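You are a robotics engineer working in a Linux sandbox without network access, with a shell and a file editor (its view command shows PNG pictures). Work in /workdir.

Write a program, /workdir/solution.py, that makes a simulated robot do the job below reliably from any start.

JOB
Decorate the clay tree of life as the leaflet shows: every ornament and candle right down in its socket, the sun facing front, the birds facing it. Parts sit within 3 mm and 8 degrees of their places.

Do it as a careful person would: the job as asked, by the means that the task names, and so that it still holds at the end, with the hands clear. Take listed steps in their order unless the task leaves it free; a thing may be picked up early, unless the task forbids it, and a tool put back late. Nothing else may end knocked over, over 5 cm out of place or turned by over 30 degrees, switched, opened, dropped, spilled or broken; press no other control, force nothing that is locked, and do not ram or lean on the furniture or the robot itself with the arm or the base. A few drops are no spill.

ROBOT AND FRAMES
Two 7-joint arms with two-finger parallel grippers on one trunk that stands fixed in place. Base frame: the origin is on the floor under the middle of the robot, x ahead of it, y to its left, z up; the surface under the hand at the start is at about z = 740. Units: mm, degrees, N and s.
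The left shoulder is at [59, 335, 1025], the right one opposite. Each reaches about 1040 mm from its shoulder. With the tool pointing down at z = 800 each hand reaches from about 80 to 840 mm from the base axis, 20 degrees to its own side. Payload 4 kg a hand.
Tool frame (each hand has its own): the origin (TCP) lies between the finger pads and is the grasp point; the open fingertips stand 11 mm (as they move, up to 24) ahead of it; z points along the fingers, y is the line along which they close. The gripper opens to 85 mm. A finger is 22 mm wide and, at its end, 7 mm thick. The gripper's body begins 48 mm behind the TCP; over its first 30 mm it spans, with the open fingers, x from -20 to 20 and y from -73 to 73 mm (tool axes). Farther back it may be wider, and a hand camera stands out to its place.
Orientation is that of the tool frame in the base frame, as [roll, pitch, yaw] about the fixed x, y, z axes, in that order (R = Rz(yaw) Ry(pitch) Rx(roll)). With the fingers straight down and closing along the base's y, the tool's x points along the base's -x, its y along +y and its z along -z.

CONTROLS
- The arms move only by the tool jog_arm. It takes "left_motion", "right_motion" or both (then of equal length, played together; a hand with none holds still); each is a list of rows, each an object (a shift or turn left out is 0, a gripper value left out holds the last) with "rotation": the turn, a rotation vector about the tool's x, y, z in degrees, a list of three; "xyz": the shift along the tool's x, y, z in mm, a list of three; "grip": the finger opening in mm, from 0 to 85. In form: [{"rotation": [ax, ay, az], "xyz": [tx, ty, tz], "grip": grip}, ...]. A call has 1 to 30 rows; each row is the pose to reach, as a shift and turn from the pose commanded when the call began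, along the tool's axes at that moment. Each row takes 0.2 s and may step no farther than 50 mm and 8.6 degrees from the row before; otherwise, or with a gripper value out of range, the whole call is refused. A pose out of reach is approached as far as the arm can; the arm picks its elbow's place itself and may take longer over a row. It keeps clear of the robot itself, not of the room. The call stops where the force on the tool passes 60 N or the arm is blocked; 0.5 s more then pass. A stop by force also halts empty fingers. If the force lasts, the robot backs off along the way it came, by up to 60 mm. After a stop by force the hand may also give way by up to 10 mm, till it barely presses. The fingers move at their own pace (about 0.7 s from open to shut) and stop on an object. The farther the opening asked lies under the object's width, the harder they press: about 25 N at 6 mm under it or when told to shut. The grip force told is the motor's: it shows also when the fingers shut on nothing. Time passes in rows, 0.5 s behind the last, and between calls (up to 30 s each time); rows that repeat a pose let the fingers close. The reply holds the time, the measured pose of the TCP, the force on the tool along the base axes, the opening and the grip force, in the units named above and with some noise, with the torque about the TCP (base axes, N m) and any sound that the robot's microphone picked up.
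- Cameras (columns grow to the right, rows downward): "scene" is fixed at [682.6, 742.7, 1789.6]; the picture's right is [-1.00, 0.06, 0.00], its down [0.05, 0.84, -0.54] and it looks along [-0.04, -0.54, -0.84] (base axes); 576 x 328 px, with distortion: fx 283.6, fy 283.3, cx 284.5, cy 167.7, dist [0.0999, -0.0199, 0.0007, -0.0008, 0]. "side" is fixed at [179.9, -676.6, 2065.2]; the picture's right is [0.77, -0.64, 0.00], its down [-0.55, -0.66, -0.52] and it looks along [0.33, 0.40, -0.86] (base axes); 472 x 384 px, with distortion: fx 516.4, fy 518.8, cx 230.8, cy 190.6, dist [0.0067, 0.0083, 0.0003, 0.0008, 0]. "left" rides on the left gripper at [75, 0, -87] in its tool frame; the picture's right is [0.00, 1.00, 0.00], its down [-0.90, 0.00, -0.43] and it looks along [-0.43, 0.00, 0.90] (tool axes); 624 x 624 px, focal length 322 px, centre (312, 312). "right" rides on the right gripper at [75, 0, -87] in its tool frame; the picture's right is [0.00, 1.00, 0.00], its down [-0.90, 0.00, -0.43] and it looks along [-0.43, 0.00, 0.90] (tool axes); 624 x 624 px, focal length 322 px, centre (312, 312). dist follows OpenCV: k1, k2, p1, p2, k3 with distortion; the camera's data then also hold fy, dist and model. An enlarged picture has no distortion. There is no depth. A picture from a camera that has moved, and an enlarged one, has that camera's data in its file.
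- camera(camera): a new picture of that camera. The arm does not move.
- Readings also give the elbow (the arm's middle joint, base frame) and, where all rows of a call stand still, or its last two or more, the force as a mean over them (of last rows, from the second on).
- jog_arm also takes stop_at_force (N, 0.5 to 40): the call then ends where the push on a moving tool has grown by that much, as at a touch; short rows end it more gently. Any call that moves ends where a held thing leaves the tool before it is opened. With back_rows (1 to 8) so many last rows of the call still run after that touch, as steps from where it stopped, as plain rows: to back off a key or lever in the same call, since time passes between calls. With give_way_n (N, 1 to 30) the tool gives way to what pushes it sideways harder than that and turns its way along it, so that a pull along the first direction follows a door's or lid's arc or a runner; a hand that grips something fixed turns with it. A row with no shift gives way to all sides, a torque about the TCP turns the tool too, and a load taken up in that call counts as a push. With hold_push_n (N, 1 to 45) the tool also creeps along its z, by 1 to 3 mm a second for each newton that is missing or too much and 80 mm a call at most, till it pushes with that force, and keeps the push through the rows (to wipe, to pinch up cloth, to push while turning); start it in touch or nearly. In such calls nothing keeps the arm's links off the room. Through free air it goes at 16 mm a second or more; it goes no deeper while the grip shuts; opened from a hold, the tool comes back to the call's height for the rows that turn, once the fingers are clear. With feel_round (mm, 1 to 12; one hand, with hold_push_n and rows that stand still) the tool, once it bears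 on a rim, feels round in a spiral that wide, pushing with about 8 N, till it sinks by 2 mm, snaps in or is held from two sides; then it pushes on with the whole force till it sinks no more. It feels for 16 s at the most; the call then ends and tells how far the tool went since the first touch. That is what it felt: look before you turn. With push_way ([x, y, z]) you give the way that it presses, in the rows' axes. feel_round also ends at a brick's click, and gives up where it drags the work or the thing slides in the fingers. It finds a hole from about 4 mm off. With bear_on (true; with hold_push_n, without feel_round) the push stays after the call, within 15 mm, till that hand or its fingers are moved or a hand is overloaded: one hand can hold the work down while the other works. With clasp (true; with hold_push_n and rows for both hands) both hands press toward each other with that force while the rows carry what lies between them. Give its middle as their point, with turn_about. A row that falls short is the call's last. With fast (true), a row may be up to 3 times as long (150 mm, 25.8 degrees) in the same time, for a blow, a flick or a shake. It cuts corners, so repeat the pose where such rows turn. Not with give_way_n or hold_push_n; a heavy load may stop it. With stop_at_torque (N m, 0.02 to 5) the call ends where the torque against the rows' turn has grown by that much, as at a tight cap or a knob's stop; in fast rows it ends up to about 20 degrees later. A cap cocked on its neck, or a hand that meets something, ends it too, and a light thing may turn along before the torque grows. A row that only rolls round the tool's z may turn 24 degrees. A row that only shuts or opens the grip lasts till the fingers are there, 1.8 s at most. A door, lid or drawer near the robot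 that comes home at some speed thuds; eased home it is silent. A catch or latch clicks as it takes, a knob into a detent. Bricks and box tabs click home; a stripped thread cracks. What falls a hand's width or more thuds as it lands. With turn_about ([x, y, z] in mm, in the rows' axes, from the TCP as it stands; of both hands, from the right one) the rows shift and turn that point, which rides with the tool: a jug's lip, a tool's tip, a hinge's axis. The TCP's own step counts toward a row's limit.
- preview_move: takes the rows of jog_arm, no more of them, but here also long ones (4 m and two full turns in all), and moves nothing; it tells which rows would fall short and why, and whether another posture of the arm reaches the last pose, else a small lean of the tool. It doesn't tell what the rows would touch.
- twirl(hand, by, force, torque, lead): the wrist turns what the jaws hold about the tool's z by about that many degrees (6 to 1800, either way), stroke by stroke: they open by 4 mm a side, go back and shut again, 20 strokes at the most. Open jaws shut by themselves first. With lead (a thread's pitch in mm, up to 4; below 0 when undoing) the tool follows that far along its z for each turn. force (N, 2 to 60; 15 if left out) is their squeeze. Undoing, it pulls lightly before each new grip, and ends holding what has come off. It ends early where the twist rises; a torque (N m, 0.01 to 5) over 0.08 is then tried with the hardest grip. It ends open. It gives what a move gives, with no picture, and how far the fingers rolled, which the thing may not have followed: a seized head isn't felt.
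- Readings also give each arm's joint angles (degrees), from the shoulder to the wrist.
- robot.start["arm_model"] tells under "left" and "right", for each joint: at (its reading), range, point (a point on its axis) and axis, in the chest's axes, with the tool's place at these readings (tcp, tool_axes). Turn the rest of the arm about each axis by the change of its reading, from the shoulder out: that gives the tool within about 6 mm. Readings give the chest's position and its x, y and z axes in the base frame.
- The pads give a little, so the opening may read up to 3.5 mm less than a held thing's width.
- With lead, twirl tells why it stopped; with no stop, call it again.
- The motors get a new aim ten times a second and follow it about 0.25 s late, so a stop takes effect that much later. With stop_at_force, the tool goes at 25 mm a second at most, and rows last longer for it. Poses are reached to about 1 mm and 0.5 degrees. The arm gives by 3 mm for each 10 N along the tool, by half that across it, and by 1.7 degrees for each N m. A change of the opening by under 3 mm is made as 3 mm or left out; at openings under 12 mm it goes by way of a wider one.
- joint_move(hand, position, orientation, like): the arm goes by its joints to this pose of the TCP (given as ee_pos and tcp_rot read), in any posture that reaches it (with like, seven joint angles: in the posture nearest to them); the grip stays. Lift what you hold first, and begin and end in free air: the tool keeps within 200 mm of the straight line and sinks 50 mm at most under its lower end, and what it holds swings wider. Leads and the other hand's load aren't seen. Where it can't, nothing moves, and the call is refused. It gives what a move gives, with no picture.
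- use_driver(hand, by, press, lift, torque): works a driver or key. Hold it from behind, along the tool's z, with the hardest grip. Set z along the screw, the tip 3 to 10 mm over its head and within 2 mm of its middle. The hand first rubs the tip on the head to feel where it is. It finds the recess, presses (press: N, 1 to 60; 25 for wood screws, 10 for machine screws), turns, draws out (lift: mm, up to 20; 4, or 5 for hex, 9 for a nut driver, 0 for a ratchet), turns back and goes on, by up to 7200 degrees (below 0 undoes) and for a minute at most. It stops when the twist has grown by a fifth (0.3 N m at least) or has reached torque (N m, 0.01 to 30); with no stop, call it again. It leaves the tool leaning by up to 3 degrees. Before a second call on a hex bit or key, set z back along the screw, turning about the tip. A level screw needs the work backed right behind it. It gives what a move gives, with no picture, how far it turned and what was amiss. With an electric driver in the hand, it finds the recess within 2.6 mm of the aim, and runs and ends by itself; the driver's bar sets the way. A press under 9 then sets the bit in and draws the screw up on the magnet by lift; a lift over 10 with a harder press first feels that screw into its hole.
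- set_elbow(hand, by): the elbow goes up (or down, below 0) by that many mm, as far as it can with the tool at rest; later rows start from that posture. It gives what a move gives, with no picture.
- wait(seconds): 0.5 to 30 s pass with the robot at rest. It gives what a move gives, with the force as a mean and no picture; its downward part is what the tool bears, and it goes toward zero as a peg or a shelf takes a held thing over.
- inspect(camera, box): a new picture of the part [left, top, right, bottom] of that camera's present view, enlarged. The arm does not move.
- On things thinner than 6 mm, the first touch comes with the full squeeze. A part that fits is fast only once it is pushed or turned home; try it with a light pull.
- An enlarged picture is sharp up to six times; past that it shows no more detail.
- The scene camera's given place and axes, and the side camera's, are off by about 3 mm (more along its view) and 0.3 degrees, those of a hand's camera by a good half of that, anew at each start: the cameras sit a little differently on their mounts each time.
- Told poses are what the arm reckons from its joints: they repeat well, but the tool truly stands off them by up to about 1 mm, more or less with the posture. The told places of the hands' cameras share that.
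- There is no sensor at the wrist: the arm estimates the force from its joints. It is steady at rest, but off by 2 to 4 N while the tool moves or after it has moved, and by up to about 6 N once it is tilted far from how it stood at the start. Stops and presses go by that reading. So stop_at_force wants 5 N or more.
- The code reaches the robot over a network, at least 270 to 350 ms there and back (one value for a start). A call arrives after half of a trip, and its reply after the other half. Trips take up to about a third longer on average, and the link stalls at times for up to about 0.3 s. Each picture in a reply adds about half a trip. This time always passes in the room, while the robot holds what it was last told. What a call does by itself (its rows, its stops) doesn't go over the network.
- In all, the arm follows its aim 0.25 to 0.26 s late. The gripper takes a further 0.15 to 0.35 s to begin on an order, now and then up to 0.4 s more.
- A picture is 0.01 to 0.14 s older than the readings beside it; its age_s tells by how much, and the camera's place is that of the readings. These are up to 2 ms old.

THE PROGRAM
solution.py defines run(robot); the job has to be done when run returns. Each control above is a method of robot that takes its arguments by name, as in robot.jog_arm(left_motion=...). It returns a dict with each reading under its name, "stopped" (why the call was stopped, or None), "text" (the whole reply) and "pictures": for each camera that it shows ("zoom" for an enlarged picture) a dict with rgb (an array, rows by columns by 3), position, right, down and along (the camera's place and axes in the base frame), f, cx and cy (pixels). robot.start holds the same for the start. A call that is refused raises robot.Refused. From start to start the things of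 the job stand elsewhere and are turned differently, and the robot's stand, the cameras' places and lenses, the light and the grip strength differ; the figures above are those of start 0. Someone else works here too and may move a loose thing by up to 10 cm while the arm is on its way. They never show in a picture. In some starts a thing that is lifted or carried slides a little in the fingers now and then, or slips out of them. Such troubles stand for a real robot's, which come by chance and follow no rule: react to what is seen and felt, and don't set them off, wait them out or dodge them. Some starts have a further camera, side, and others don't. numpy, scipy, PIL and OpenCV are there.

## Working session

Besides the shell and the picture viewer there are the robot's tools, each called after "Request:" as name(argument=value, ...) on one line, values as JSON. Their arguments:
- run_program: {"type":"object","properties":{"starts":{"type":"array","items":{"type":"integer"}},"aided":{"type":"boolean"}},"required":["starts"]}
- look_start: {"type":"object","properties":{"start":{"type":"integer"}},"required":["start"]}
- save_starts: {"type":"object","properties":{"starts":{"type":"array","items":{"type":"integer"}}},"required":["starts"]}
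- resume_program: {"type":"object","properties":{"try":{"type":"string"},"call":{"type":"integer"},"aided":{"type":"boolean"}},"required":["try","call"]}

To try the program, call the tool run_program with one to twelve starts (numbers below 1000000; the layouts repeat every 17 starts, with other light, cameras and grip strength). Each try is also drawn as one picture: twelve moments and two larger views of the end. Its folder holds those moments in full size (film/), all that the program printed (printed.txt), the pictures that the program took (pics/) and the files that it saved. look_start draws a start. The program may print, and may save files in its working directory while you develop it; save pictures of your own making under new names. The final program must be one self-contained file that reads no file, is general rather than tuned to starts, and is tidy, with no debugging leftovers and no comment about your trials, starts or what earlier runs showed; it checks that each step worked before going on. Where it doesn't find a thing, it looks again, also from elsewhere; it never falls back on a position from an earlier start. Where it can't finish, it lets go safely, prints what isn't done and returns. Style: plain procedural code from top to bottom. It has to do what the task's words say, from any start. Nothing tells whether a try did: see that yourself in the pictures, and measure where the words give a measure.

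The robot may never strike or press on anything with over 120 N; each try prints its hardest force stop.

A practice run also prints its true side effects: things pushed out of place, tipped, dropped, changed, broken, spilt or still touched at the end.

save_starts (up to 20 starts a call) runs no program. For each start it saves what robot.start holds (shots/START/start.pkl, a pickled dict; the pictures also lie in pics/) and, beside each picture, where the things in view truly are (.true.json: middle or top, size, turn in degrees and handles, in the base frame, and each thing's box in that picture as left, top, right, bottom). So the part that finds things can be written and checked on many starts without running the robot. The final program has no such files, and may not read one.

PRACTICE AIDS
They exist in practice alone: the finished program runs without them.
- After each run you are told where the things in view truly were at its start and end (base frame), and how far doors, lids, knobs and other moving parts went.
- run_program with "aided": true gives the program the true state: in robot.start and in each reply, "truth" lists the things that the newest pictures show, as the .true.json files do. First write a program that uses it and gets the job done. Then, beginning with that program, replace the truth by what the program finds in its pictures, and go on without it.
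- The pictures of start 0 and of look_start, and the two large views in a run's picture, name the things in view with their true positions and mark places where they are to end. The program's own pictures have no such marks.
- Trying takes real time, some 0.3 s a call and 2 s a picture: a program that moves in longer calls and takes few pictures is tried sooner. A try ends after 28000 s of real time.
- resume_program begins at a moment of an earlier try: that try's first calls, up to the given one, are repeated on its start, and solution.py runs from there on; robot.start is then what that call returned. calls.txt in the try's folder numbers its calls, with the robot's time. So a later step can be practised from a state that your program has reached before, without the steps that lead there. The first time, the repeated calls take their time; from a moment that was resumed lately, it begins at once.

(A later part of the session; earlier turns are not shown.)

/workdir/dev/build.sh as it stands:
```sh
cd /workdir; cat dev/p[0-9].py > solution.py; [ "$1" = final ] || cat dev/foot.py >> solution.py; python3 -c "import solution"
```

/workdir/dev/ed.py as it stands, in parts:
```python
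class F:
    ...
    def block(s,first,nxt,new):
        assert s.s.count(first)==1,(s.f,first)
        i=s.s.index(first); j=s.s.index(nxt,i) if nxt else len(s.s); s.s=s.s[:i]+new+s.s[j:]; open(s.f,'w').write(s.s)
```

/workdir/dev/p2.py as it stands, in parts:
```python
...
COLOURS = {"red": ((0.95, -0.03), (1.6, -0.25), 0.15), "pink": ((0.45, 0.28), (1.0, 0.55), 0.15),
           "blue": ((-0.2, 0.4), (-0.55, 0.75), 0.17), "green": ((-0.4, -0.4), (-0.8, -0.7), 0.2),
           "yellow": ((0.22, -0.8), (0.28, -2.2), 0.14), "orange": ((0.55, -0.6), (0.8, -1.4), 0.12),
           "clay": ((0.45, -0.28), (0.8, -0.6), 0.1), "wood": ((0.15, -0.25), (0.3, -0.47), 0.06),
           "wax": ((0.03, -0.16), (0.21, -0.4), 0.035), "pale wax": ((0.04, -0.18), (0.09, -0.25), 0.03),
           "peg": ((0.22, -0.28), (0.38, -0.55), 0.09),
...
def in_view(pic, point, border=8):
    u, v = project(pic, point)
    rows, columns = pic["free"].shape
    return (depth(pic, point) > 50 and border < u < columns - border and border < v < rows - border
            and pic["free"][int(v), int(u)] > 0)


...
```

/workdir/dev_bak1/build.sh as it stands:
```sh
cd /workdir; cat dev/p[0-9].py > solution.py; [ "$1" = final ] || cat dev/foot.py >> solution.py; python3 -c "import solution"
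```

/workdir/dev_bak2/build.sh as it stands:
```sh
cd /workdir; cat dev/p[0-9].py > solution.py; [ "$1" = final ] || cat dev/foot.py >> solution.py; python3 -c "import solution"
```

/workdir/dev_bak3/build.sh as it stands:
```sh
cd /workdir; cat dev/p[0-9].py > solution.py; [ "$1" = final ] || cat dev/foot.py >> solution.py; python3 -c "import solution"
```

View /workdir/runs/017_start15/film.png

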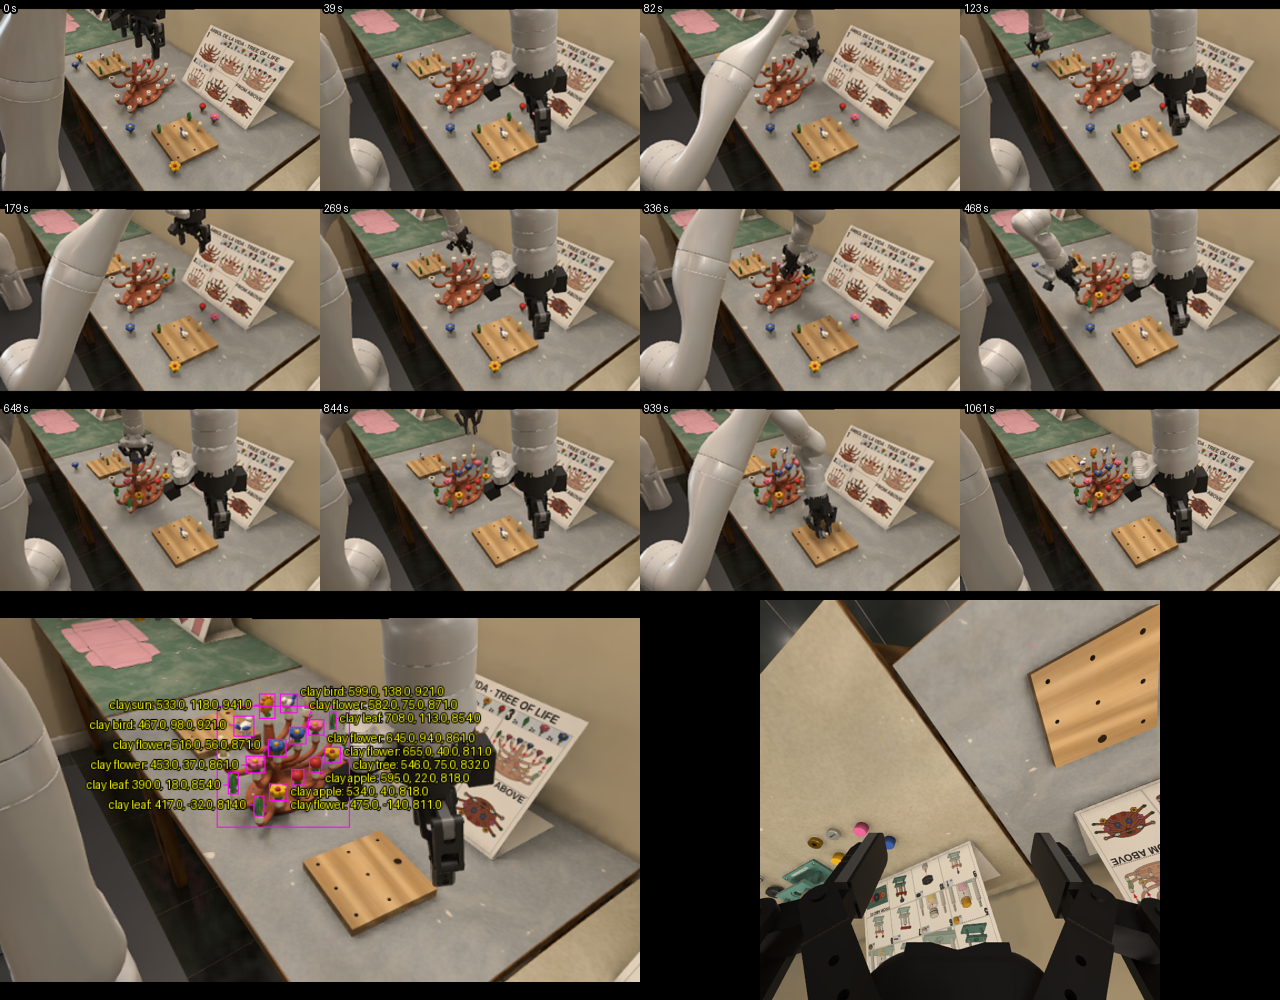

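```bash
cd /workdir && grep -n "pic14" runs/017_start11/log.txt | head; awk '/> fill/{c++} c==2' runs/017_start11/log.txt | cut -c1-220 | head -40
```

```text
66: look_at_part (pic14) yellow flower T(720.9 314.0 739.4 y44.0 l0.1) sunk0 sc0.86 -> True from yellow flower T(721.0 313.7 739.9 y44.4 l0.2) sunk0 sc0.87
67: > take  way(left yellow flower w36 c0.3 pick[717.7 310.2 790.1 44.3 21.9 0.2] to socket2) pic14
69:  look_at_part (pic14, pic15) yellow flower T(720.9 314.0 739.4 y44.0 l0.1) sunk0 sc0.86 -> False from yellow flower T(720.9 314.0 739.4 y44.0 l0.1) sunk0 sc0.86
> fill  2
 > approach  left [699.1 291.7 855.1 44.3 21.9 0.2] 50.50
  glide  left [699.1 291.7 855.1 44.3 21.9 0.2] 50.50 -> True [4.0 47.8 -15.2 76.2 39.5 51.5 98.7]
 approach -> True
 look_at_part (pic14) yellow flower T(720.9 314.0 739.4 y44.0 l0.1) sunk0 sc0.86 -> True from yellow flower T(721.0 313.7 739.9 y44.4 l0.2) sunk0 sc0.87
 > take  way(left yellow flower w36 c0.3 pick[717.7 310.2 790.1 44.3 21.9 0.2] to socket2) pic14
    #56 t109 jog 13 [717.5 310.3 789.7] F [-0.4 -1.0 1.4] w 50.8 gf 0.0 
  look_at_part (pic14, pic15) yellow flower T(720.9 314.0 739.4 y44.0 l0.1) sunk0 sc0.86 -> False from yellow flower T(720.9 314.0 739.4 y44.0 l0.1) sunk0 sc0.86
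    #58 t111 jog 1 [717.4 310.1 789.9] F [-0.3 -1.1 1.6] w 50.8 gf 0.1 
 take -> False
fill -> False
> survey 
 glide  left [410.0 470.0 1070.0 33.0 10.0 0.0] None -> True [-47.1 3.9 -28.7 99.4 4.7 67.6 164.5]
   #62 t119 jog 1 [410.8 470.4 1070.7] F [0.1 -0.7 0.1] w 84.8 gf 0.0 
 glide  left [640.0 400.0 1050.0 18.4 10.0 0.0] None -> True [-21.4 34.8 -30.9 63.0 21.3 77.4 154.7]
 glide  left [640.0 130.0 1050.0 -7.5 10.0 0.0] None -> True [4.6 39.9 -36.2 55.5 26.9 81.7 154.0]
 glide  left [420.0 140.0 1070.0 -16.4 10.0 0.0] None -> True [-10.2 10.2 -46.9 95.1 11.6 68.4 157.0]
 glide  left [410.0 470.0 1070.0 33.0 10.0 0.0] None -> True [-39.3 3.7 -20.2 99.3 3.7 67.9 165.3]
   #75 t134 jog 1 [411.2 -470.1 1069.1] F [-0.4 1.1 -0.2] w 85.3 gf 0.1 
 glide  right [640.0 -400.0 1050.0 -18.4 10.0 0.0] None -> True [-18.9 33.9 -25.4 63.0 17.4 76.7 157.4]
 glide  right [640.0 -130.0 1050.0 7.5 10.0 0.0] None -> True [6.7 39.5 -31.2 54.9 23.5 81.1 155.4]
 glide  right [420.0 -140.0 1070.0 16.4 10.0 0.0] None -> True [-5.7 9.4 -41.0 95.1 10.0 68.3 159.1]
 glide  right [410.0 -470.0 1070.0 -33.0 10.0 0.0] None -> True [-33.7 3.1 -14.1 99.9 3.0 67.5 165.7]
survey -> None
  tree T(552.5 6.7 740.5 y-95.2 l0.1) racks (T(462.3 325.3 740.0 y70.6 l0.0), T(522.4 -290.8 740.0 y88.1 l0.0)) leaflet T(770.0 -304.0 740.0 y1.5 l0.0) holes 17 filled {4} [('left', '[0.4 -1.3 1.9]'), ('right', '[1.5 -1.
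    apple T(350.0 -164.6 739.9 y-0.0 l0.1) sunk0 sc0.93
    blue flower T(683.1 -326.8 740.0 y32.0 l0.1) sunk0 sc0.92
    pink flower T(390.1 -105.8 740.2 y35.7 l0.3) sunk0 sc0.91
    blue flower T(380.0 9.6 740.2 y50.7 l0.1) sunk0 sc0.91
    yellow flower T(744.1 308.5 741.6 y-15.6 l63.5) sunk0 sc0.90
    pink flower T(639.7 278.2 740.1 y4.0 l0.0) sunk0 sc0.89
    apple T(409.9 101.2 740.2 y-0.0 l0.2) sunk0 sc0.86
    leaf T(453.2 -220.3 746.0 y88.2 l0.2) sunk1 sc0.85
    leaf T(592.9 -225.1 746.2 y87.7 l0.3) sunk1 sc0.81
    candle T(590.0 -293.3 743.3 y0.0 l0.3) sunk1 sc0.77
    yellow flower T(702.0 -128.0 740.1 y50.0 l0.1) sunk0 sc0.76
    sun T(529.5 301.8 745.9 y71.2 l0.1) sunk1 sc0.76
    leaf T(463.9 324.7 746.0 y70.0 l0.9) sunk1 sc0.75
    bird T(485.2 388.9 746.0 y-109.3 l0.1) sunk1 sc0.75
    bird T(520.6 -290.5 746.2 y-92.3 l0.1) sunk1 sc0.75
```

```bash
cd /workdir && n=$(grep -n "take way(left yellow flower w36 c25.2" runs/017_start11/log.txt | head -1 | cut -d: -f1); sed -n "$((n-3)),$((n+36))p" runs/017_start11/log.txt | cut -c1-330
```

```text
sed: invalid option -- '3'
Usage: sed [OPTION]... {script-only-if-no-other-script} [input-file]...

  -n, --quiet, --silent
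                 suppress automatic printing of pattern space
      --debug
                 annotate program execution
  -e script, --expression=script
                 add the script to the commands to be executed
  -f script-file, --file=script-file
                 add the contents of script-file to the commands to be executed
  --follow-symlinks
                 follow symlinks when processing in place
  -i[SUFFIX], --in-place[=SUFFIX]
                 edit files in place (makes backup if SUFFIX supplied)
  -l N, --line-length=N
                 specify the desired line-wrap length for the 'l' command
  --posix
                 disable all GNU extensions.
  -E, -r, --regexp-extended
                 use extended regular expressions in the script
                 (for portability use POSIX -E).
  -s, --separate
                 consider files as separate rather than as a single,
                 continuous long stream.
      --sandbox
                 operate in sandbox mode (disable e/r/w commands).
  -u, --unbuffered
                 load minimal amounts of data from the input files and flush
                 the output buffers more often
  -z, --null-data
                 separate lines by NUL characters
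      --help     display this help and exit
      --version  output version information and exit

If no -e, --expression, -f, or --file option is given, then the first
non-option argument is taken as the sed script to interpret.  All
remaining arguments are names of input files; if no input files are
specified, then the standard input is read.

GNU sed home page: <https://www.gnu.org/software/sed/>.
General help using GNU software: <https://www.gnu.org/gethelp/>.
```

```bash
cd /workdir && n=$(grep -n "take way(left yellow flower w36 c0.6" runs/017_start15/log.txt | head -1 | cut -d: -f1); sed -n "$((n-2)),$((n+42))p" runs/017_start15/log.txt | cut -c1-220
```

```text
sed: invalid option -- '2'
Usage: sed [OPTION]... {script-only-if-no-other-script} [input-file]...

  -n, --quiet, --silent
                 suppress automatic printing of pattern space
      --debug
                 annotate program execution
  -e script, --expression=script
                 add the script to the commands to be executed
  -f script-file, --file=script-file
                 add the contents of script-file to the commands to be executed
  --follow-symlinks
                 follow symlinks when processing in place
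  -i[SUFFIX], --in-place[=SUFFIX]
                 edit files in place (makes backup if SUFFIX supplied)
  -l N, --line-length=N
                 specify the desired line-wrap length for the 'l' command
  --posix
                 disable all GNU extensions.
  -E, -r, --regexp-extended
                 use extended regular expressions in the script
                 (for portability use POSIX -E).
  -s, --separate
                 consider files as separate rather than as a single,
                 continuous long stream.
      --sandbox
                 operate in sandbox mode (disable e/r/w commands).
  -u, --unbuffered
                 load minimal amounts of data from the input files and flush
                 the output buffers more often
  -z, --null-data
                 separate lines by NUL characters
      --help     display this help and exit
      --version  output version information and exit

If no -e, --expression, -f, or --file option is given, then the first
non-option argument is taken as the sed script to interpret.  All
remaining arguments are names of input files; if no input files are
specified, then the standard input is read.

GNU sed home page: <https://www.gnu.org/software/sed/>.
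General help using GNU software: <https://www.gnu.org/gethelp/>.
```

```bash
cd /workdir && n=$(grep -n "take .*c25.2" runs/017_start11/log.txt | head -1 | cut -d: -f1); sed -n "$((n-3)),$((n+30))p" runs/017_start11/log.txt | cut -c1-330
```

```text
  glide  left [767.3 302.3 846.6 -15.4 6.5 -0.1] 50.50 -> True [-14.3 74.6 -72.5 40.2 67.6 84.6 171.7]
 approach -> True
 look_at_part (pic42) yellow flower T(743.4 308.2 741.6 y-15.4 l65.3) sunk0 sc0.91 -> True from yellow flower T(744.1 308.5 741.6 y-15.6 l63.5) sunk0 sc0.90
 > take  way(left yellow flower w36 c25.2 pick[774.9 300.1 777.1 -15.4 6.5 -0.1] to socket3) pic42
    #165 t321 jog 13 [775.9 299.8 776.2] F [0.3 -1.3 0.8] w 50.8 gf 0.1 
  look_at_part (pic42, pic43) yellow flower T(743.3 308.2 741.7 y-16.3 l65.1) sunk0 sc0.92 -> True from yellow flower T(743.4 308.2 741.6 y-15.4 l65.3) sunk0 sc0.91
    #167 t323 jog 4 [775.1 300.0 776.7] F [-0.4 -0.5 0.5] w 50.8 gf 0.0 
    #168 t325 jog 1 [775.3 300.2 775.9] F [-0.5 -0.3 0.3] w 36.5 gf 32.8 
 take -> True
 > set_in_hole  socket3 [463.7 -88.1 833.9 25.5 69.7 -0.7]
   !! preview left hand would fall short: row 2, 3, 4 (row 2: joint 7 at its end (1 is at the shoulder); short by 10.0 mm and 1.0 degrees; another posture of the arm reaches the last pose)
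   !! preview left hand would fall short: row 4, 5, 6 (row 4: joint 7 at its end (1 is at the shoulder); short by 10.0 mm and 1.0 degrees; another posture of the arm reaches the last pose)
   !! preview left hand would fall short: row 2, 3, 4 (row 2: joint 7 at its end (1 is at the shoulder); short by 21.0 mm and 1.0 degrees; another posture of the arm reaches the last pose)
   !! preview left hand would fall short: row 2, 3, 4 (row 2: joint 7 at its end (1 is at the shoulder); short by 34.0 mm and 1.0 degrees; another posture of the arm reaches the last pose)
   !! preview left hand would fall short: row 3, 4, 5, 6, 7 (row 3: joint 7 at its end (1 is at the shoulder); short by 3.0 mm and 0.0 degrees; another posture of the arm reaches the last pose)
   !! preview left hand would fall short: row 3, 4, 5 (row 3: joint 7 at its end (1 is at the shoulder); short by 18.0 mm and 0.0 degrees; another posture of the arm reaches the last pose)
   !! preview left hand would fall short: row 2, 3, 4, 5 (row 2: joint 7 at its end (1 is at the shoulder); short by 20.0 mm and 1.0 degrees; another posture of the arm reaches the last pose)
   !! preview left hand would fall short: row 2, 3, 4, 5 (row 2: joint 7 at its end (1 is at the shoulder); short by 6.0 mm and 0.0 degrees; another posture of the arm reaches the last pose)
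  glide  left [463.7 -88.1 894.9 25.5 69.7 -0.7] None -> False [-12.3 78.7 -71.0 35.9 68.0 83.7 173.5]
  > rearrange  left [463.7 -88.1 894.9 25.5 69.7 -0.7]
     #178 t343 jog 14 [702.3 302.7 1078.6] F [0.1 -1.4 -0.8] w 36.5 gf 31.9  left hand out of reach, approached as far as the arm can: row 13 (row 13: joint 6, 7 at its end (1 is at the shoulder); short by 15.0 mm and 0.0 degrees)
  rearrange -> None [87.6 41.7 22.9 75.4 55.4 80.3 67.7]
  glide  left [463.7 -88.1 894.9 25.5 69.7 -0.7] None -> True [87.4 59.6 21.7 83.2 55.5 68.0 45.6]
     fit attempt d [0.2 0.3 -0.1] rot [0.5 -0.9 1.0] sup 0.98
  look_in_hand  pic44 -> True yellow flower held T(35.6 0.3 31.7 y177.2 l111.4)
     fit look_at_holder d [0.6 -0.3 -0.6] rot [0.0 -0.0 0.3] sup 0.92
  look_at_holder  (pic44) T(552.5 6.7 740.5 y-95.2 l0.1) socket3 -> T(553.1 6.4 739.9 y-94.9 l0.1)
     fit attempt d [-0.6 -0.2 -0.1] rot [0.2 0.3 -0.5] sup 0.97
  look_in_hand  pic45 -> True yellow flower held T(35.9 0.3 31.2 y178.5 l111.2)
     fit look_at_holder d [-0.0 -0.0 0.1] rot [-0.0 -0.0 -0.0] sup 0.87
  look_at_holder  (pic44, pic45) T(553.1 6.4 739.9 y-94.9 l0.1) socket3 -> T(553.1 6.4 739.9 y-94.9 l0.1)
    #186 t363 jog 14 [465.8 -88.4 844.3] F [-0.7 -0.7 -1.3] w 36.5 gf 31.9 
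    #187 t365 jog 6 [465.7 -88.7 835.6] F [-1.2 -1.2 -1.3] w 36.5 gf 32.0 
     fit attempt d [0.3 0.0 0.1] rot [-0.4 -0.1 0.7] sup 0.87
```

```bash
cd /workdir && n=$(grep -n "take .*yellow flower w36 c0.6" runs/017_start15/log.txt | head -1 | cut -d: -f1); sed -n "$((n-1)),$((n+28))p" runs/017_start15/log.txt | cut -c1-200; grep -n -A26 "look_at_socket -> (yellow" runs/017_start15/log.txt | grep -v "^[0-9]*-    [a-z]" | cut -c1-200 | head -30
```

```text
 look_at_part (pic14) yellow flower T(409.7 550.4 740.1 y-0.1 l0.1) sunk0 sc0.86 -> True from yellow flower T(408.8 549.0 739.9 y-0.1 l0.2) sunk0 sc0.90
 > take  way(left yellow flower w36 c0.6 pick[409.8 544.3 790.2 99.9 21.9 0.2] to socket3) pic14
    #58 t116 jog 13 [411.1 546.2 790.6] F [-0.6 -0.9 -0.4] w 50.4 gf 0.1 
  look_at_part (pic14, pic15) yellow flower T(409.6 550.5 739.8 y-0.1 l0.1) sunk0 sc0.83 -> True from yellow flower T(409.7 550.4 740.1 y-0.1 l0.1) sunk0 sc0.86
    #60 t118 jog 4 [410.0 544.9 790.5] F [-0.8 -0.7 -1.4] w 50.4 gf 0.1 
    #61 t120 jog 1 [409.8 545.0 790.3] F [-0.8 -0.6 -1.6] w 36.4 gf 24.6 
 take -> True
 > set_in_hole  socket3 [650.7 35.1 840.0 56.4 22.0 -0.5]
  glide  left [650.7 35.1 901.0 56.4 22.0 -0.5] None -> True [27.0 58.6 -28.4 47.0 46.0 84.6 72.7]
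     fit attempt d [0.3 -0.3 -0.2] rot [-0.5 -0.5 0.2] sup 0.91
  look_in_hand  pic16 -> True yellow flower held T(14.1 -0.1 49.0 y-81.4 l157.9)
     fit look_at_holder d [1.4 0.4 -0.5] rot [-0.1 -0.0 -0.1] sup 0.98
  look_at_holder  (pic16) T(545.0 74.8 740.6 y16.7 l0.1) socket3 -> T(546.4 75.2 740.0 y16.6 l0.1)
     fit attempt d [-0.0 -0.2 0.1] rot [-0.1 -0.1 0.2] sup 0.87
  look_in_hand  pic17 -> True yellow flower held T(14.2 -0.2 48.8 y-81.6 l157.8)
     fit look_at_holder d [-0.1 -0.1 -0.0] rot [-0.0 0.0 0.0] sup 0.98
  look_at_holder  (pic16, pic17) T(546.4 75.2 740.0 y16.6 l0.1) socket3 -> T(546.3 75.2 740.0 y16.6 l0.1)
    #70 t141 jog 14 [652.0 35.8 849.9] F [-1.0 -0.2 0.3] w 36.4 gf 23.9 
    #71 t143 jog 6 [652.1 35.6 841.6] F [-2.4 0.0 -0.2] w 36.4 gf 24.3 
     fit attempt d [-0.1 -0.1 0.1] rot [0.2 -0.6 8.0] sup 0.86
  look_in_hand  pic18 True -> True yellow flower held T(14.3 -0.2 48.6 y-89.2 l158.3)
    #73 t145 jog 1 [652.2 35.5 842.0] F [-2.5 -0.1 0.0] w 50.8 gf 0.0 
 set_in_hole -> T(546.3 75.2 740.0 y16.6 l0.1)
 check_seat (pic19) T(546.3 75.2 740.0 y16.6 l0.1) 3 -> (yellow flower T(655.3 39.6 788.7 y24.3 l0.2) sunk1 sc0.86, False)
fill -> False
> survey 
 glide  left [410.0 470.0 1070.0 33.0 10.0 0.0] None -> True [-50.6 3.6 -31.9 99.9 4.4 67.4 164.7]
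   #78 t155 jog 1 [409.1 469.9 1070.4] F [-0.3 -0.3 -0.2] w 85.2 gf 0.1 
 glide  left [640.0 400.0 1050.0 18.4 10.0 0.0] None -> True [-23.2 35.9 -35.3 62.5 24.2 78.6 153.1]
 glide  left [640.0 130.0 1050.0 -7.4 10.0 0.0] None -> True [3.1 40.4 -39.7 55.9 29.4 81.7 152.2]
110: look_at_socket -> (yellow flower T(653.4 41.7 790.5 y24.6 l0.5) sunk1 sc0.85, False)
111-survey -> None
112-  tree T(545.0 74.7 740.8 y16.7 l0.1) racks (T(516.0 398.6 740.0 y90.0 l0.0), T(521.9 -262.2 740.0 y84.6 l0.0)) leaflet T(770.0 -147.0 740.0 y0.5 l0.0) holes 17 filled {5} [('left', '[0.5 1.1 1.0]
129-> fill  3
130- > approach  right [640.8 13.0 905.5 -295.6 22.1 0.5] 50.50
131-  glide  right [640.8 13.0 905.5 -295.6 22.1 0.5] 50.50 -> True [35.7 46.1 23.8 70.2 -39.8 55.9 -116.5]
132- approach -> True
133- look_at_part (pic29) yellow flower T(654.0 41.3 790.2 y24.5 l0.3) sunk1 sc0.86 -> True from yellow flower T(653.4 41.7 790.5 y24.6 l0.5) sunk1 sc0.85
134- > take  way(right yellow flower w36 c0.2 pick[651.6 37.0 840.7 -295.6 22.1 0.5] to socket3) pic29
135-    #112 t225 jog 12 [651.8 37.3 841.4] F [-0.2 -0.4 -1.7] w 50.4 gf 0.0 
136-  look_at_part (pic29, pic30) yellow flower T(654.2 41.4 790.0 y24.4 l0.1) sunk1 sc0.85 -> True from yellow flower T(654.0 41.3 790.2 y24.5 l0.3) sunk1 sc0.86
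```

```bash
cd /workdir && cat dev/lib.py dev/v3.py dev/ed.py; python3 - <<'E'
import sys; sys.path.insert(0,'dev')
import pickle,cv2,numpy as np
ims=[]
for n in (14,15):
    p=pickle.load(open('runs/017_start11/p%03d.pkl'%n,'rb')); ims.append(cv2.resize(p['rgb'][...,::-1],(480,480)))
    print([ (t.get('name'),t.get('middle')) for t in (p['truth'] or []) if 'flower' in str(t.get('name'))][:6])
cv2.imwrite('dev/a.png',np.hstack(ims))
E
```

```text
import sys,pickle,time,glob; sys.path.insert(0,'/workdir/dev')
for f in sorted(glob.glob('/workdir/dev/p[0-9].py')): exec(compile(open(f).read(),f,'exec'))
from lay import things
def toolof(r,h):
    T=shift(*r[h+'_ee_pos']); T[:3,:3]=Rotation.from_euler('xyz',r[h+'_tcp_rot'],degrees=True).as_matrix(); return T
def draw(pic,shape,T,im=None,col=(0,255,255)):
    if im is None: im=np.ascontiguousarray(pic['rgb'][:,:,::-1]).astype(np.uint8)
    _,px,_,_=outline(pic,placed(shape,T))
    for p in px: cv2.circle(im,(int(p[0]*16),int(p[1]*16)),12,col,-1,cv2.LINE_AA,4)
    return im
def surveypics(s,cal=True):
    o=pickle.load(open(f'/workdir/runs/008_start{s}/out.pkl','rb')); out=[]
    for hand in('left','right'):
        st=pickle.load(open(f'/workdir/shots/{s}/start.pkl','rb')); mount=inverse(toolof(st,hand))@told(st['pictures'][hand])
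        mk=lambda off,g:[make_picture(P,h,told(P)@inverse(mount),r[h+'_grip_width'],off,g) for h,r,P in o if h==hand]
        pics=mk(np.zeros(3),(0,0)); g=table_grey(pics); off=camera_offset(pics) if cal else np.zeros(3)
        out+=mk(off,g)
    return out
def lp(run,n):
    d=glob.glob('/workdir/runs/%03d_*'%run)[0] if isinstance(run,int) else '/workdir/runs/'+run
    p=pickle.load(open(d+'/p%03d.pkl'%n,'rb')); p['rgb']=p['rgb'].astype(np.float32); p['free']=p['free'].astype(np.float32); p['maps']={}; p['blinds']=[]
    if n<8:
        w=pickle.load(open(sorted(glob.glob(d+'/world*.pkl'),key=lambda f:int(f.split('world')[1][:-4]))[0],'rb')); l=w['lens'][p['hand']]; p['world']=w
        p.update(pose=shift(*(p['tool'][:3,:3]@l['offset']))@p['pose'],grey=l['grey'])
    return p
def bgr(p): return np.ascontiguousarray(p['rgb'][:,:,::-1]).astype(np.uint8)
def sheet(I,cols=4,s=.75,name='dev/a.png'):
    I=list(I)+[np.zeros_like(I[0])]*(-len(I)%cols)
    cv2.imwrite(name,cv2.resize(np.vstack([np.hstack(I[i:i+cols]) for i in range(0,len(I),cols)]),None,fx=s,fy=s,interpolation=cv2.INTER_AREA))
np.set_printoptions(suppress=True,precision=2,linewidth=200)
# crops around a world point in the pictures n0..n1 of a run
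from lib import *
run=sys.argv[1]; n0,n1=int(sys.argv[2]),int(sys.argv[3]); P=np.array(list(map(float,sys.argv[4:7]))); half=float(sys.argv[7]) if len(sys.argv)>7 else 50
I=[]
for n in range(n0,n1):
    p=lp(run,n)
    if not in_view(p,P): continue
    c=project(p,P); r=half*p['f']/depth(p,P); t=np.linspace(-r,r,200)
    im=sample(p['rgb'],np.dstack(np.meshgrid(c[0]+t,c[1]+t)))[:,:,::-1].astype(np.uint8).copy(); cv2.putText(im,str(n),(3,15),0,.5,(0,0,255),1); I.append(im)
import os
old=pickle.load(open('dev/crops.pkl','rb')) if os.environ.get('ADD') else []
I=old+I[:6]+[np.zeros_like(I[0])]*(-len(I[:6])%6); pickle.dump(I,open('dev/crops.pkl','wb')); sheet(I,6,1)
class F:
    def __init__(s,n): s.f='/workdir/dev/'+n; s.s=open(s.f).read()
    def sub(s,a,b):
        assert s.s.count(a)==1,(s.f,s.s.count(a),a); s.s=s.s.replace(a,b); open(s.f,'w').write(s.s)
    def block(s,first,nxt,new):
        assert s.s.count(first)==1,(s.f,first)
        i=s.s.index(first); j=s.s.index(nxt,i) if nxt else len(s.s); s.s=s.s[:i]+new+s.s[j:]; open(s.f,'w').write(s.s)
[('clay flower', None), ('clay flower', None), ('clay flower', None), ('clay flower', None), ('clay flower', None), ('clay flower', None)]
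[('clay flower', None), ('clay flower', None), ('clay flower', None), ('clay flower', None), ('clay flower', None), ('clay flower', None)]
```

View /workdir/dev/a.png

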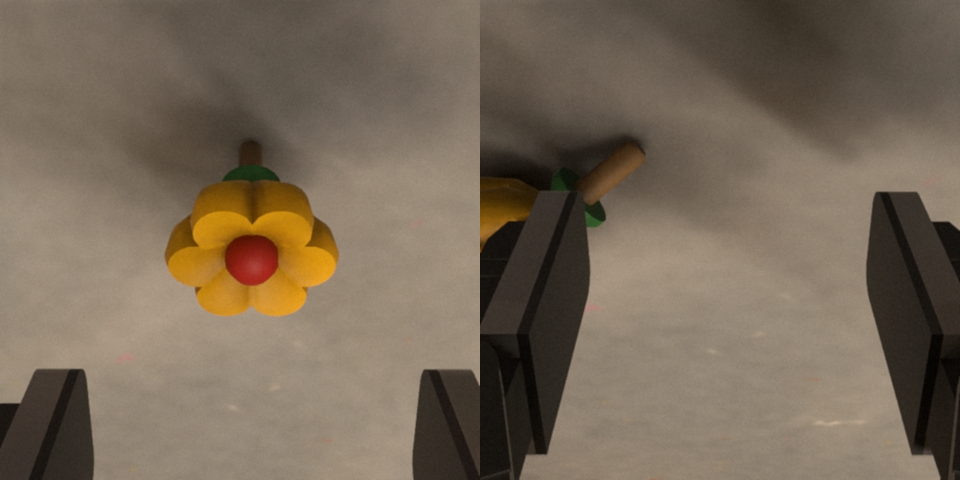

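```bash
cd /workdir && python3 - <<'E'
import pickle
for n in (13,14,15,16):
    p=pickle.load(open('runs/017_start11/p%03d.pkl'%n,'rb'))
    print(n,[t for t in (p['truth'] or []) if 'flower' in str(t.get('name')) and abs(list(t.values())[1][0]-730)<60][:2])
E
sed -n 40,62p runs/017_start11/calls.txt | cut -c1-200
```

```text
13 [{'name': 'clay flower', 'centre': [720.0, 314.0, 762.0], 'size': [37.0, 37.0, 45.0], 'yaw': 104.0, 'tilt': 0, 'foot_top_z': [740.0, 785.0]}, {'name': 'clay flower', 'centre': [702.0, -128.0, 762.0], 'size': [37.0, 37.0, 45.0], 'yaw': -70.0, 'tilt': 0, 'foot_top_z': [740.0, 785.0]}]
14 [{'name': 'clay flower', 'centre': [720.0, 314.0, 762.0], 'size': [37.0, 37.0, 45.0], 'yaw': 104.0, 'tilt': 0, 'foot_top_z': [740.0, 785.0]}, {'name': 'clay flower', 'centre': [702.0, -128.0, 762.0], 'size': [37.0, 37.0, 45.0], 'yaw': -70.0, 'tilt': 0, 'foot_top_z': [740.0, 785.0]}]
15 [{'name': 'clay flower', 'centre': [762.0, 303.0, 752.0], 'size': [37.0, 37.0, 45.0], 'yaw': 88.0, 'tilt': 65, 'foot_top_z': [720.0, 784.0]}, {'name': 'clay flower', 'centre': [702.0, -128.0, 762.0], 'size': [37.0, 37.0, 45.0], 'yaw': -70.0, 'tilt': 0, 'foot_top_z': [740.0, 785.0]}]
16 [{'name': 'clay flower', 'centre': [762.0, 303.0, 752.0], 'size': [37.0, 37.0, 45.0], 'yaw': 88.0, 'tilt': 65, 'foot_top_z': [720.0, 784.0]}, {'name': 'clay flower', 'centre': [702.0, -128.0, 762.0], 'size': [37.0, 37.0, 45.0], 'yaw': -70.0, 'tilt': 0, 'foot_top_z': [740.0, 785.0]}]
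40 79.4 s preview_move
41 82.2 s jog_arm
42 82.5 s inspect
43 85.0 s jog_arm
44 85.2 s inspect
45 87.4 s jog_arm
46 91.0 s jog_arm
47 93.2 s jog_arm
48 93.5 s inspect
49 95.1 s jog_arm
50 97.7 s jog_arm
51 98.0 s inspect
52 100.2 s preview_move
53 103.2 s jog_arm
54 103.5 s inspect
55 105.6 s jog_arm
56 109.0 s jog_arm
57 109.3 s inspect
58 110.7 s jog_arm
59 113.3 s jog_arm
60 113.6 s preview_move
61 117.0 s jog_arm
62 118.6 s jog_arm
```

```bash
cd /workdir && rm -rf runs/00[1-4]_* runs/009_* runs/01[0-2]_* 2>/dev/null; du -sh runs
```

```text
7.1G	runs
```

Request:
run_program(starts=[17,18,19,20,21,22,23,24,25,26,27,28], aided=true)

```text
start 17: the simulator could not run this start; take another

start 18: the simulator could not run this start; take another

start 19: the simulator could not run this start; take another

start 20: the simulator could not run this start; take another

start 21: the simulator could not run this start; take another

start 22: the simulator could not run this start; take another

start 23: the simulator could not run this start; take another

start 24: the simulator could not run this start; take another

start 25: the simulator could not run this start; take another

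start 26: the simulator could not run this start; take another

start 27: the simulator could not run this start; take another

start 28: the simulator could not run this start; take another
```

```bash
cd /workdir; ls runs; du -sh * | sort -h | tail; df -h /workdir /tmp; free -m; python3 -c "import solution; print('ok')"
```

```text
005_start0
006_start0
008_start1
008_start13
008_start3
008_start5
008_start7
008_start9
013_start0
013_start3
013_start5
013_start7
014_start1
014_start13
014_start2
014_start4
014_start5
014_start6
014_start8
014_start9
015_start5
016_start13
016_start4
016_start5
016_start6
016_start9
017_start10
017_start11
017_start12
017_start14
017_start15
017_start16
018_start17
018_start18
018_start19
018_start20
018_start21
018_start22
018_start23
018_start24
018_start25
018_start26
018_start27
018_start28
4.0K	NOTES.md
4.0K	pics
80K	solution.py
1.7M	start0
14M	dev_bak1
14M	dev_bak2
15M	dev
15M	dev_bak3
167M	shots
7.3G	runs
Filesystem      Size  Used Avail Use% Mounted on
/dev/vda        252G  9.0G   73G  12% /
/dev/vda        252G  9.0G   73G  12% /
               total        used        free      shared  buff/cache   available
Mem:            3984         354        2937          13         920        3630
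Swap:              0           0           0
ok
```

```bash
cd /workdir && for d in runs/018_start17 runs/018_start18 runs/018_start28; do ls -la $d | head -20; done; tail -5 runs/018_start17/*.txt | cut -c1-200; du -sh runs/017_start10 runs/017_start10/*/ ; ls runs/017_start10 | wc -l
```

```text
total 12324
drwxr-xr-x  4 agent agent    4096 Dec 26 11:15 .
drwxr-xr-x 46 agent agent    4096 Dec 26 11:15 ..
drwxr-xr-x  2 agent agent    4096 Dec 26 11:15 .link
-rw-r--r--  1 agent agent    1159 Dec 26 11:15 log.txt
-rw-r--r--  1 agent agent 1561351 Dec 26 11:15 p000.pkl
-rw-r--r--  1 agent agent 1561351 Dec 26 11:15 p001.pkl
-rw-r--r--  1 agent agent 1561351 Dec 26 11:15 p002.pkl
-rw-r--r--  1 agent agent 1561351 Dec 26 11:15 p003.pkl
-rw-r--r--  1 agent agent 1561377 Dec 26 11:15 p004.pkl
-rw-r--r--  1 agent agent 1561377 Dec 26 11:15 p005.pkl
-rw-r--r--  1 agent agent 1561377 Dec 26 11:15 p006.pkl
-rw-r--r--  1 agent agent 1561377 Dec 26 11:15 p007.pkl
drwxr-xr-x  2 agent agent    4096 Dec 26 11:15 pics
-rw-r--r--  1 agent agent       0 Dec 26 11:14 printed.txt
-rw-r--r--  1 agent agent   79250 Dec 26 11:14 solution.py
total 12332
drwxr-xr-x  4 agent agent    4096 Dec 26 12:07 .
drwxr-xr-x 46 agent agent    4096 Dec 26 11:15 ..
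drwxr-xr-x  2 agent agent    4096 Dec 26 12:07 .link
-rw-r--r--  1 agent agent    2460 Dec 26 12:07 log.txt
-rw-r--r--  1 agent agent 1561351 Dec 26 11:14 p000.pkl
-rw-r--r--  1 agent agent 1561351 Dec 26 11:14 p001.pkl
-rw-r--r--  1 agent agent 1561351 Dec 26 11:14 p002.pkl
-rw-r--r--  1 agent agent 1561351 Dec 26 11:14 p003.pkl
-rw-r--r--  1 agent agent 1561377 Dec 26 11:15 p004.pkl
-rw-r--r--  1 agent agent 1561377 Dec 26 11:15 p005.pkl
-rw-r--r--  1 agent agent 1561377 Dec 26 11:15 p006.pkl
-rw-r--r--  1 agent agent 1561377 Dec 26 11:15 p007.pkl
drwxr-xr-x  2 agent agent    4096 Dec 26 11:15 pics
-rw-r--r--  1 agent agent       0 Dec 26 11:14 printed.txt
-rw-r--r--  1 agent agent   79250 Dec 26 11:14 solution.py
-rw-r--r--  1 agent agent    7221 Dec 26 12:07 world8.pkl
total 12332
drwxr-xr-x  4 agent agent    4096 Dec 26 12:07 .
drwxr-xr-x 46 agent agent    4096 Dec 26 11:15 ..
drwxr-xr-x  2 agent agent    4096 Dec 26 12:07 .link
-rw-r--r--  1 agent agent    2459 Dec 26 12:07 log.txt
-rw-r--r--  1 agent agent 1561351 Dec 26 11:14 p000.pkl
-rw-r--r--  1 agent agent 1561351 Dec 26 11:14 p001.pkl
-rw-r--r--  1 agent agent 1561351 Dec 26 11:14 p002.pkl
-rw-r--r--  1 agent agent 1561351 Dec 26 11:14 p003.pkl
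-rw-r--r--  1 agent agent 1561377 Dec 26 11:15 p004.pkl
-rw-r--r--  1 agent agent 1561377 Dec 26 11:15 p005.pkl
-rw-r--r--  1 agent agent 1561377 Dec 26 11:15 p006.pkl
-rw-r--r--  1 agent agent 1561377 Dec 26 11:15 p007.pkl
drwxr-xr-x  2 agent agent    4096 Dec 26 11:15 pics
-rw-r--r--  1 agent agent       0 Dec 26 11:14 printed.txt
-rw-r--r--  1 agent agent   79250 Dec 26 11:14 solution.py
-rw-r--r--  1 agent agent    7277 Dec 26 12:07 world8.pkl
247M	runs/017_start10
127tail: option used in invalid context -- 5
```

```bash
cd /workdir && rm -rf runs/018_start1[89] runs/018_start2* && python3 - <<'E'
import sys; sys.path.insert(0,'dev')
from ed import F
f=F('p2.py')
f.block('''    if colour not in maps:
        if colour == "dark":''','''def in_view(''','''    if colour not in maps:
        if colour == "dark":
            like = np.clip((110 - maps["light"]) / 40, 0, 1)
        elif colour == "hole":
            like = np.clip((0.8 - maps["light"] / cv2.blur(maps["light"], (161, 161))) / 0.3, 0, 1)
        else:
            a, b, width = (np.float32(v) for v in COLOURS[colour])
            along = np.clip((maps["ratios"] - a) @ (b - a) / ((b - a) @ (b - a)), 0, 1)
            off = ((maps["ratios"] - a - along[..., None] * (b - a)) ** 2).sum(2) / width ** 2
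            floor = 60 if colour in ("white", "wax", "pale wax", "wood", "print") else 20
            like = np.clip((maps["light"] - floor) / 25, 0, 1) / (1 + (off / 2) ** 2)
        maps[colour] = np.uint8(255 * like + 0.5)
    return maps[colour] * np.float32(1 / 255)


''')
E
python3 dev/mem.py 017_start10 | cut -c1-150
```

```text
import (100, 112)
pics (143, 143) (624, 624, 3)
tree (214, 230) 0.8854532677442024 1.2038867473602295
leaflet (225, 238) 1.8654594421386719
racks (226, 238) 2.13956880569458
seats (229, 238) 4.238354921340942
parts 17 (245, 244) 16.424779653549194
{'ratios': (dtype('float32'), (624, 624, 2)), 'light': (dtype('float32'), (624, 624)), 'clay': (dtype('uint8'), (624, 624)), 'print': (dtype('uint8'),
holes (245, 244) 16.509478330612183
plan (245, 244) 17.620896100997925
```

```bash
cd /workdir && sh dev/build.sh
```

```text
(no output)
```

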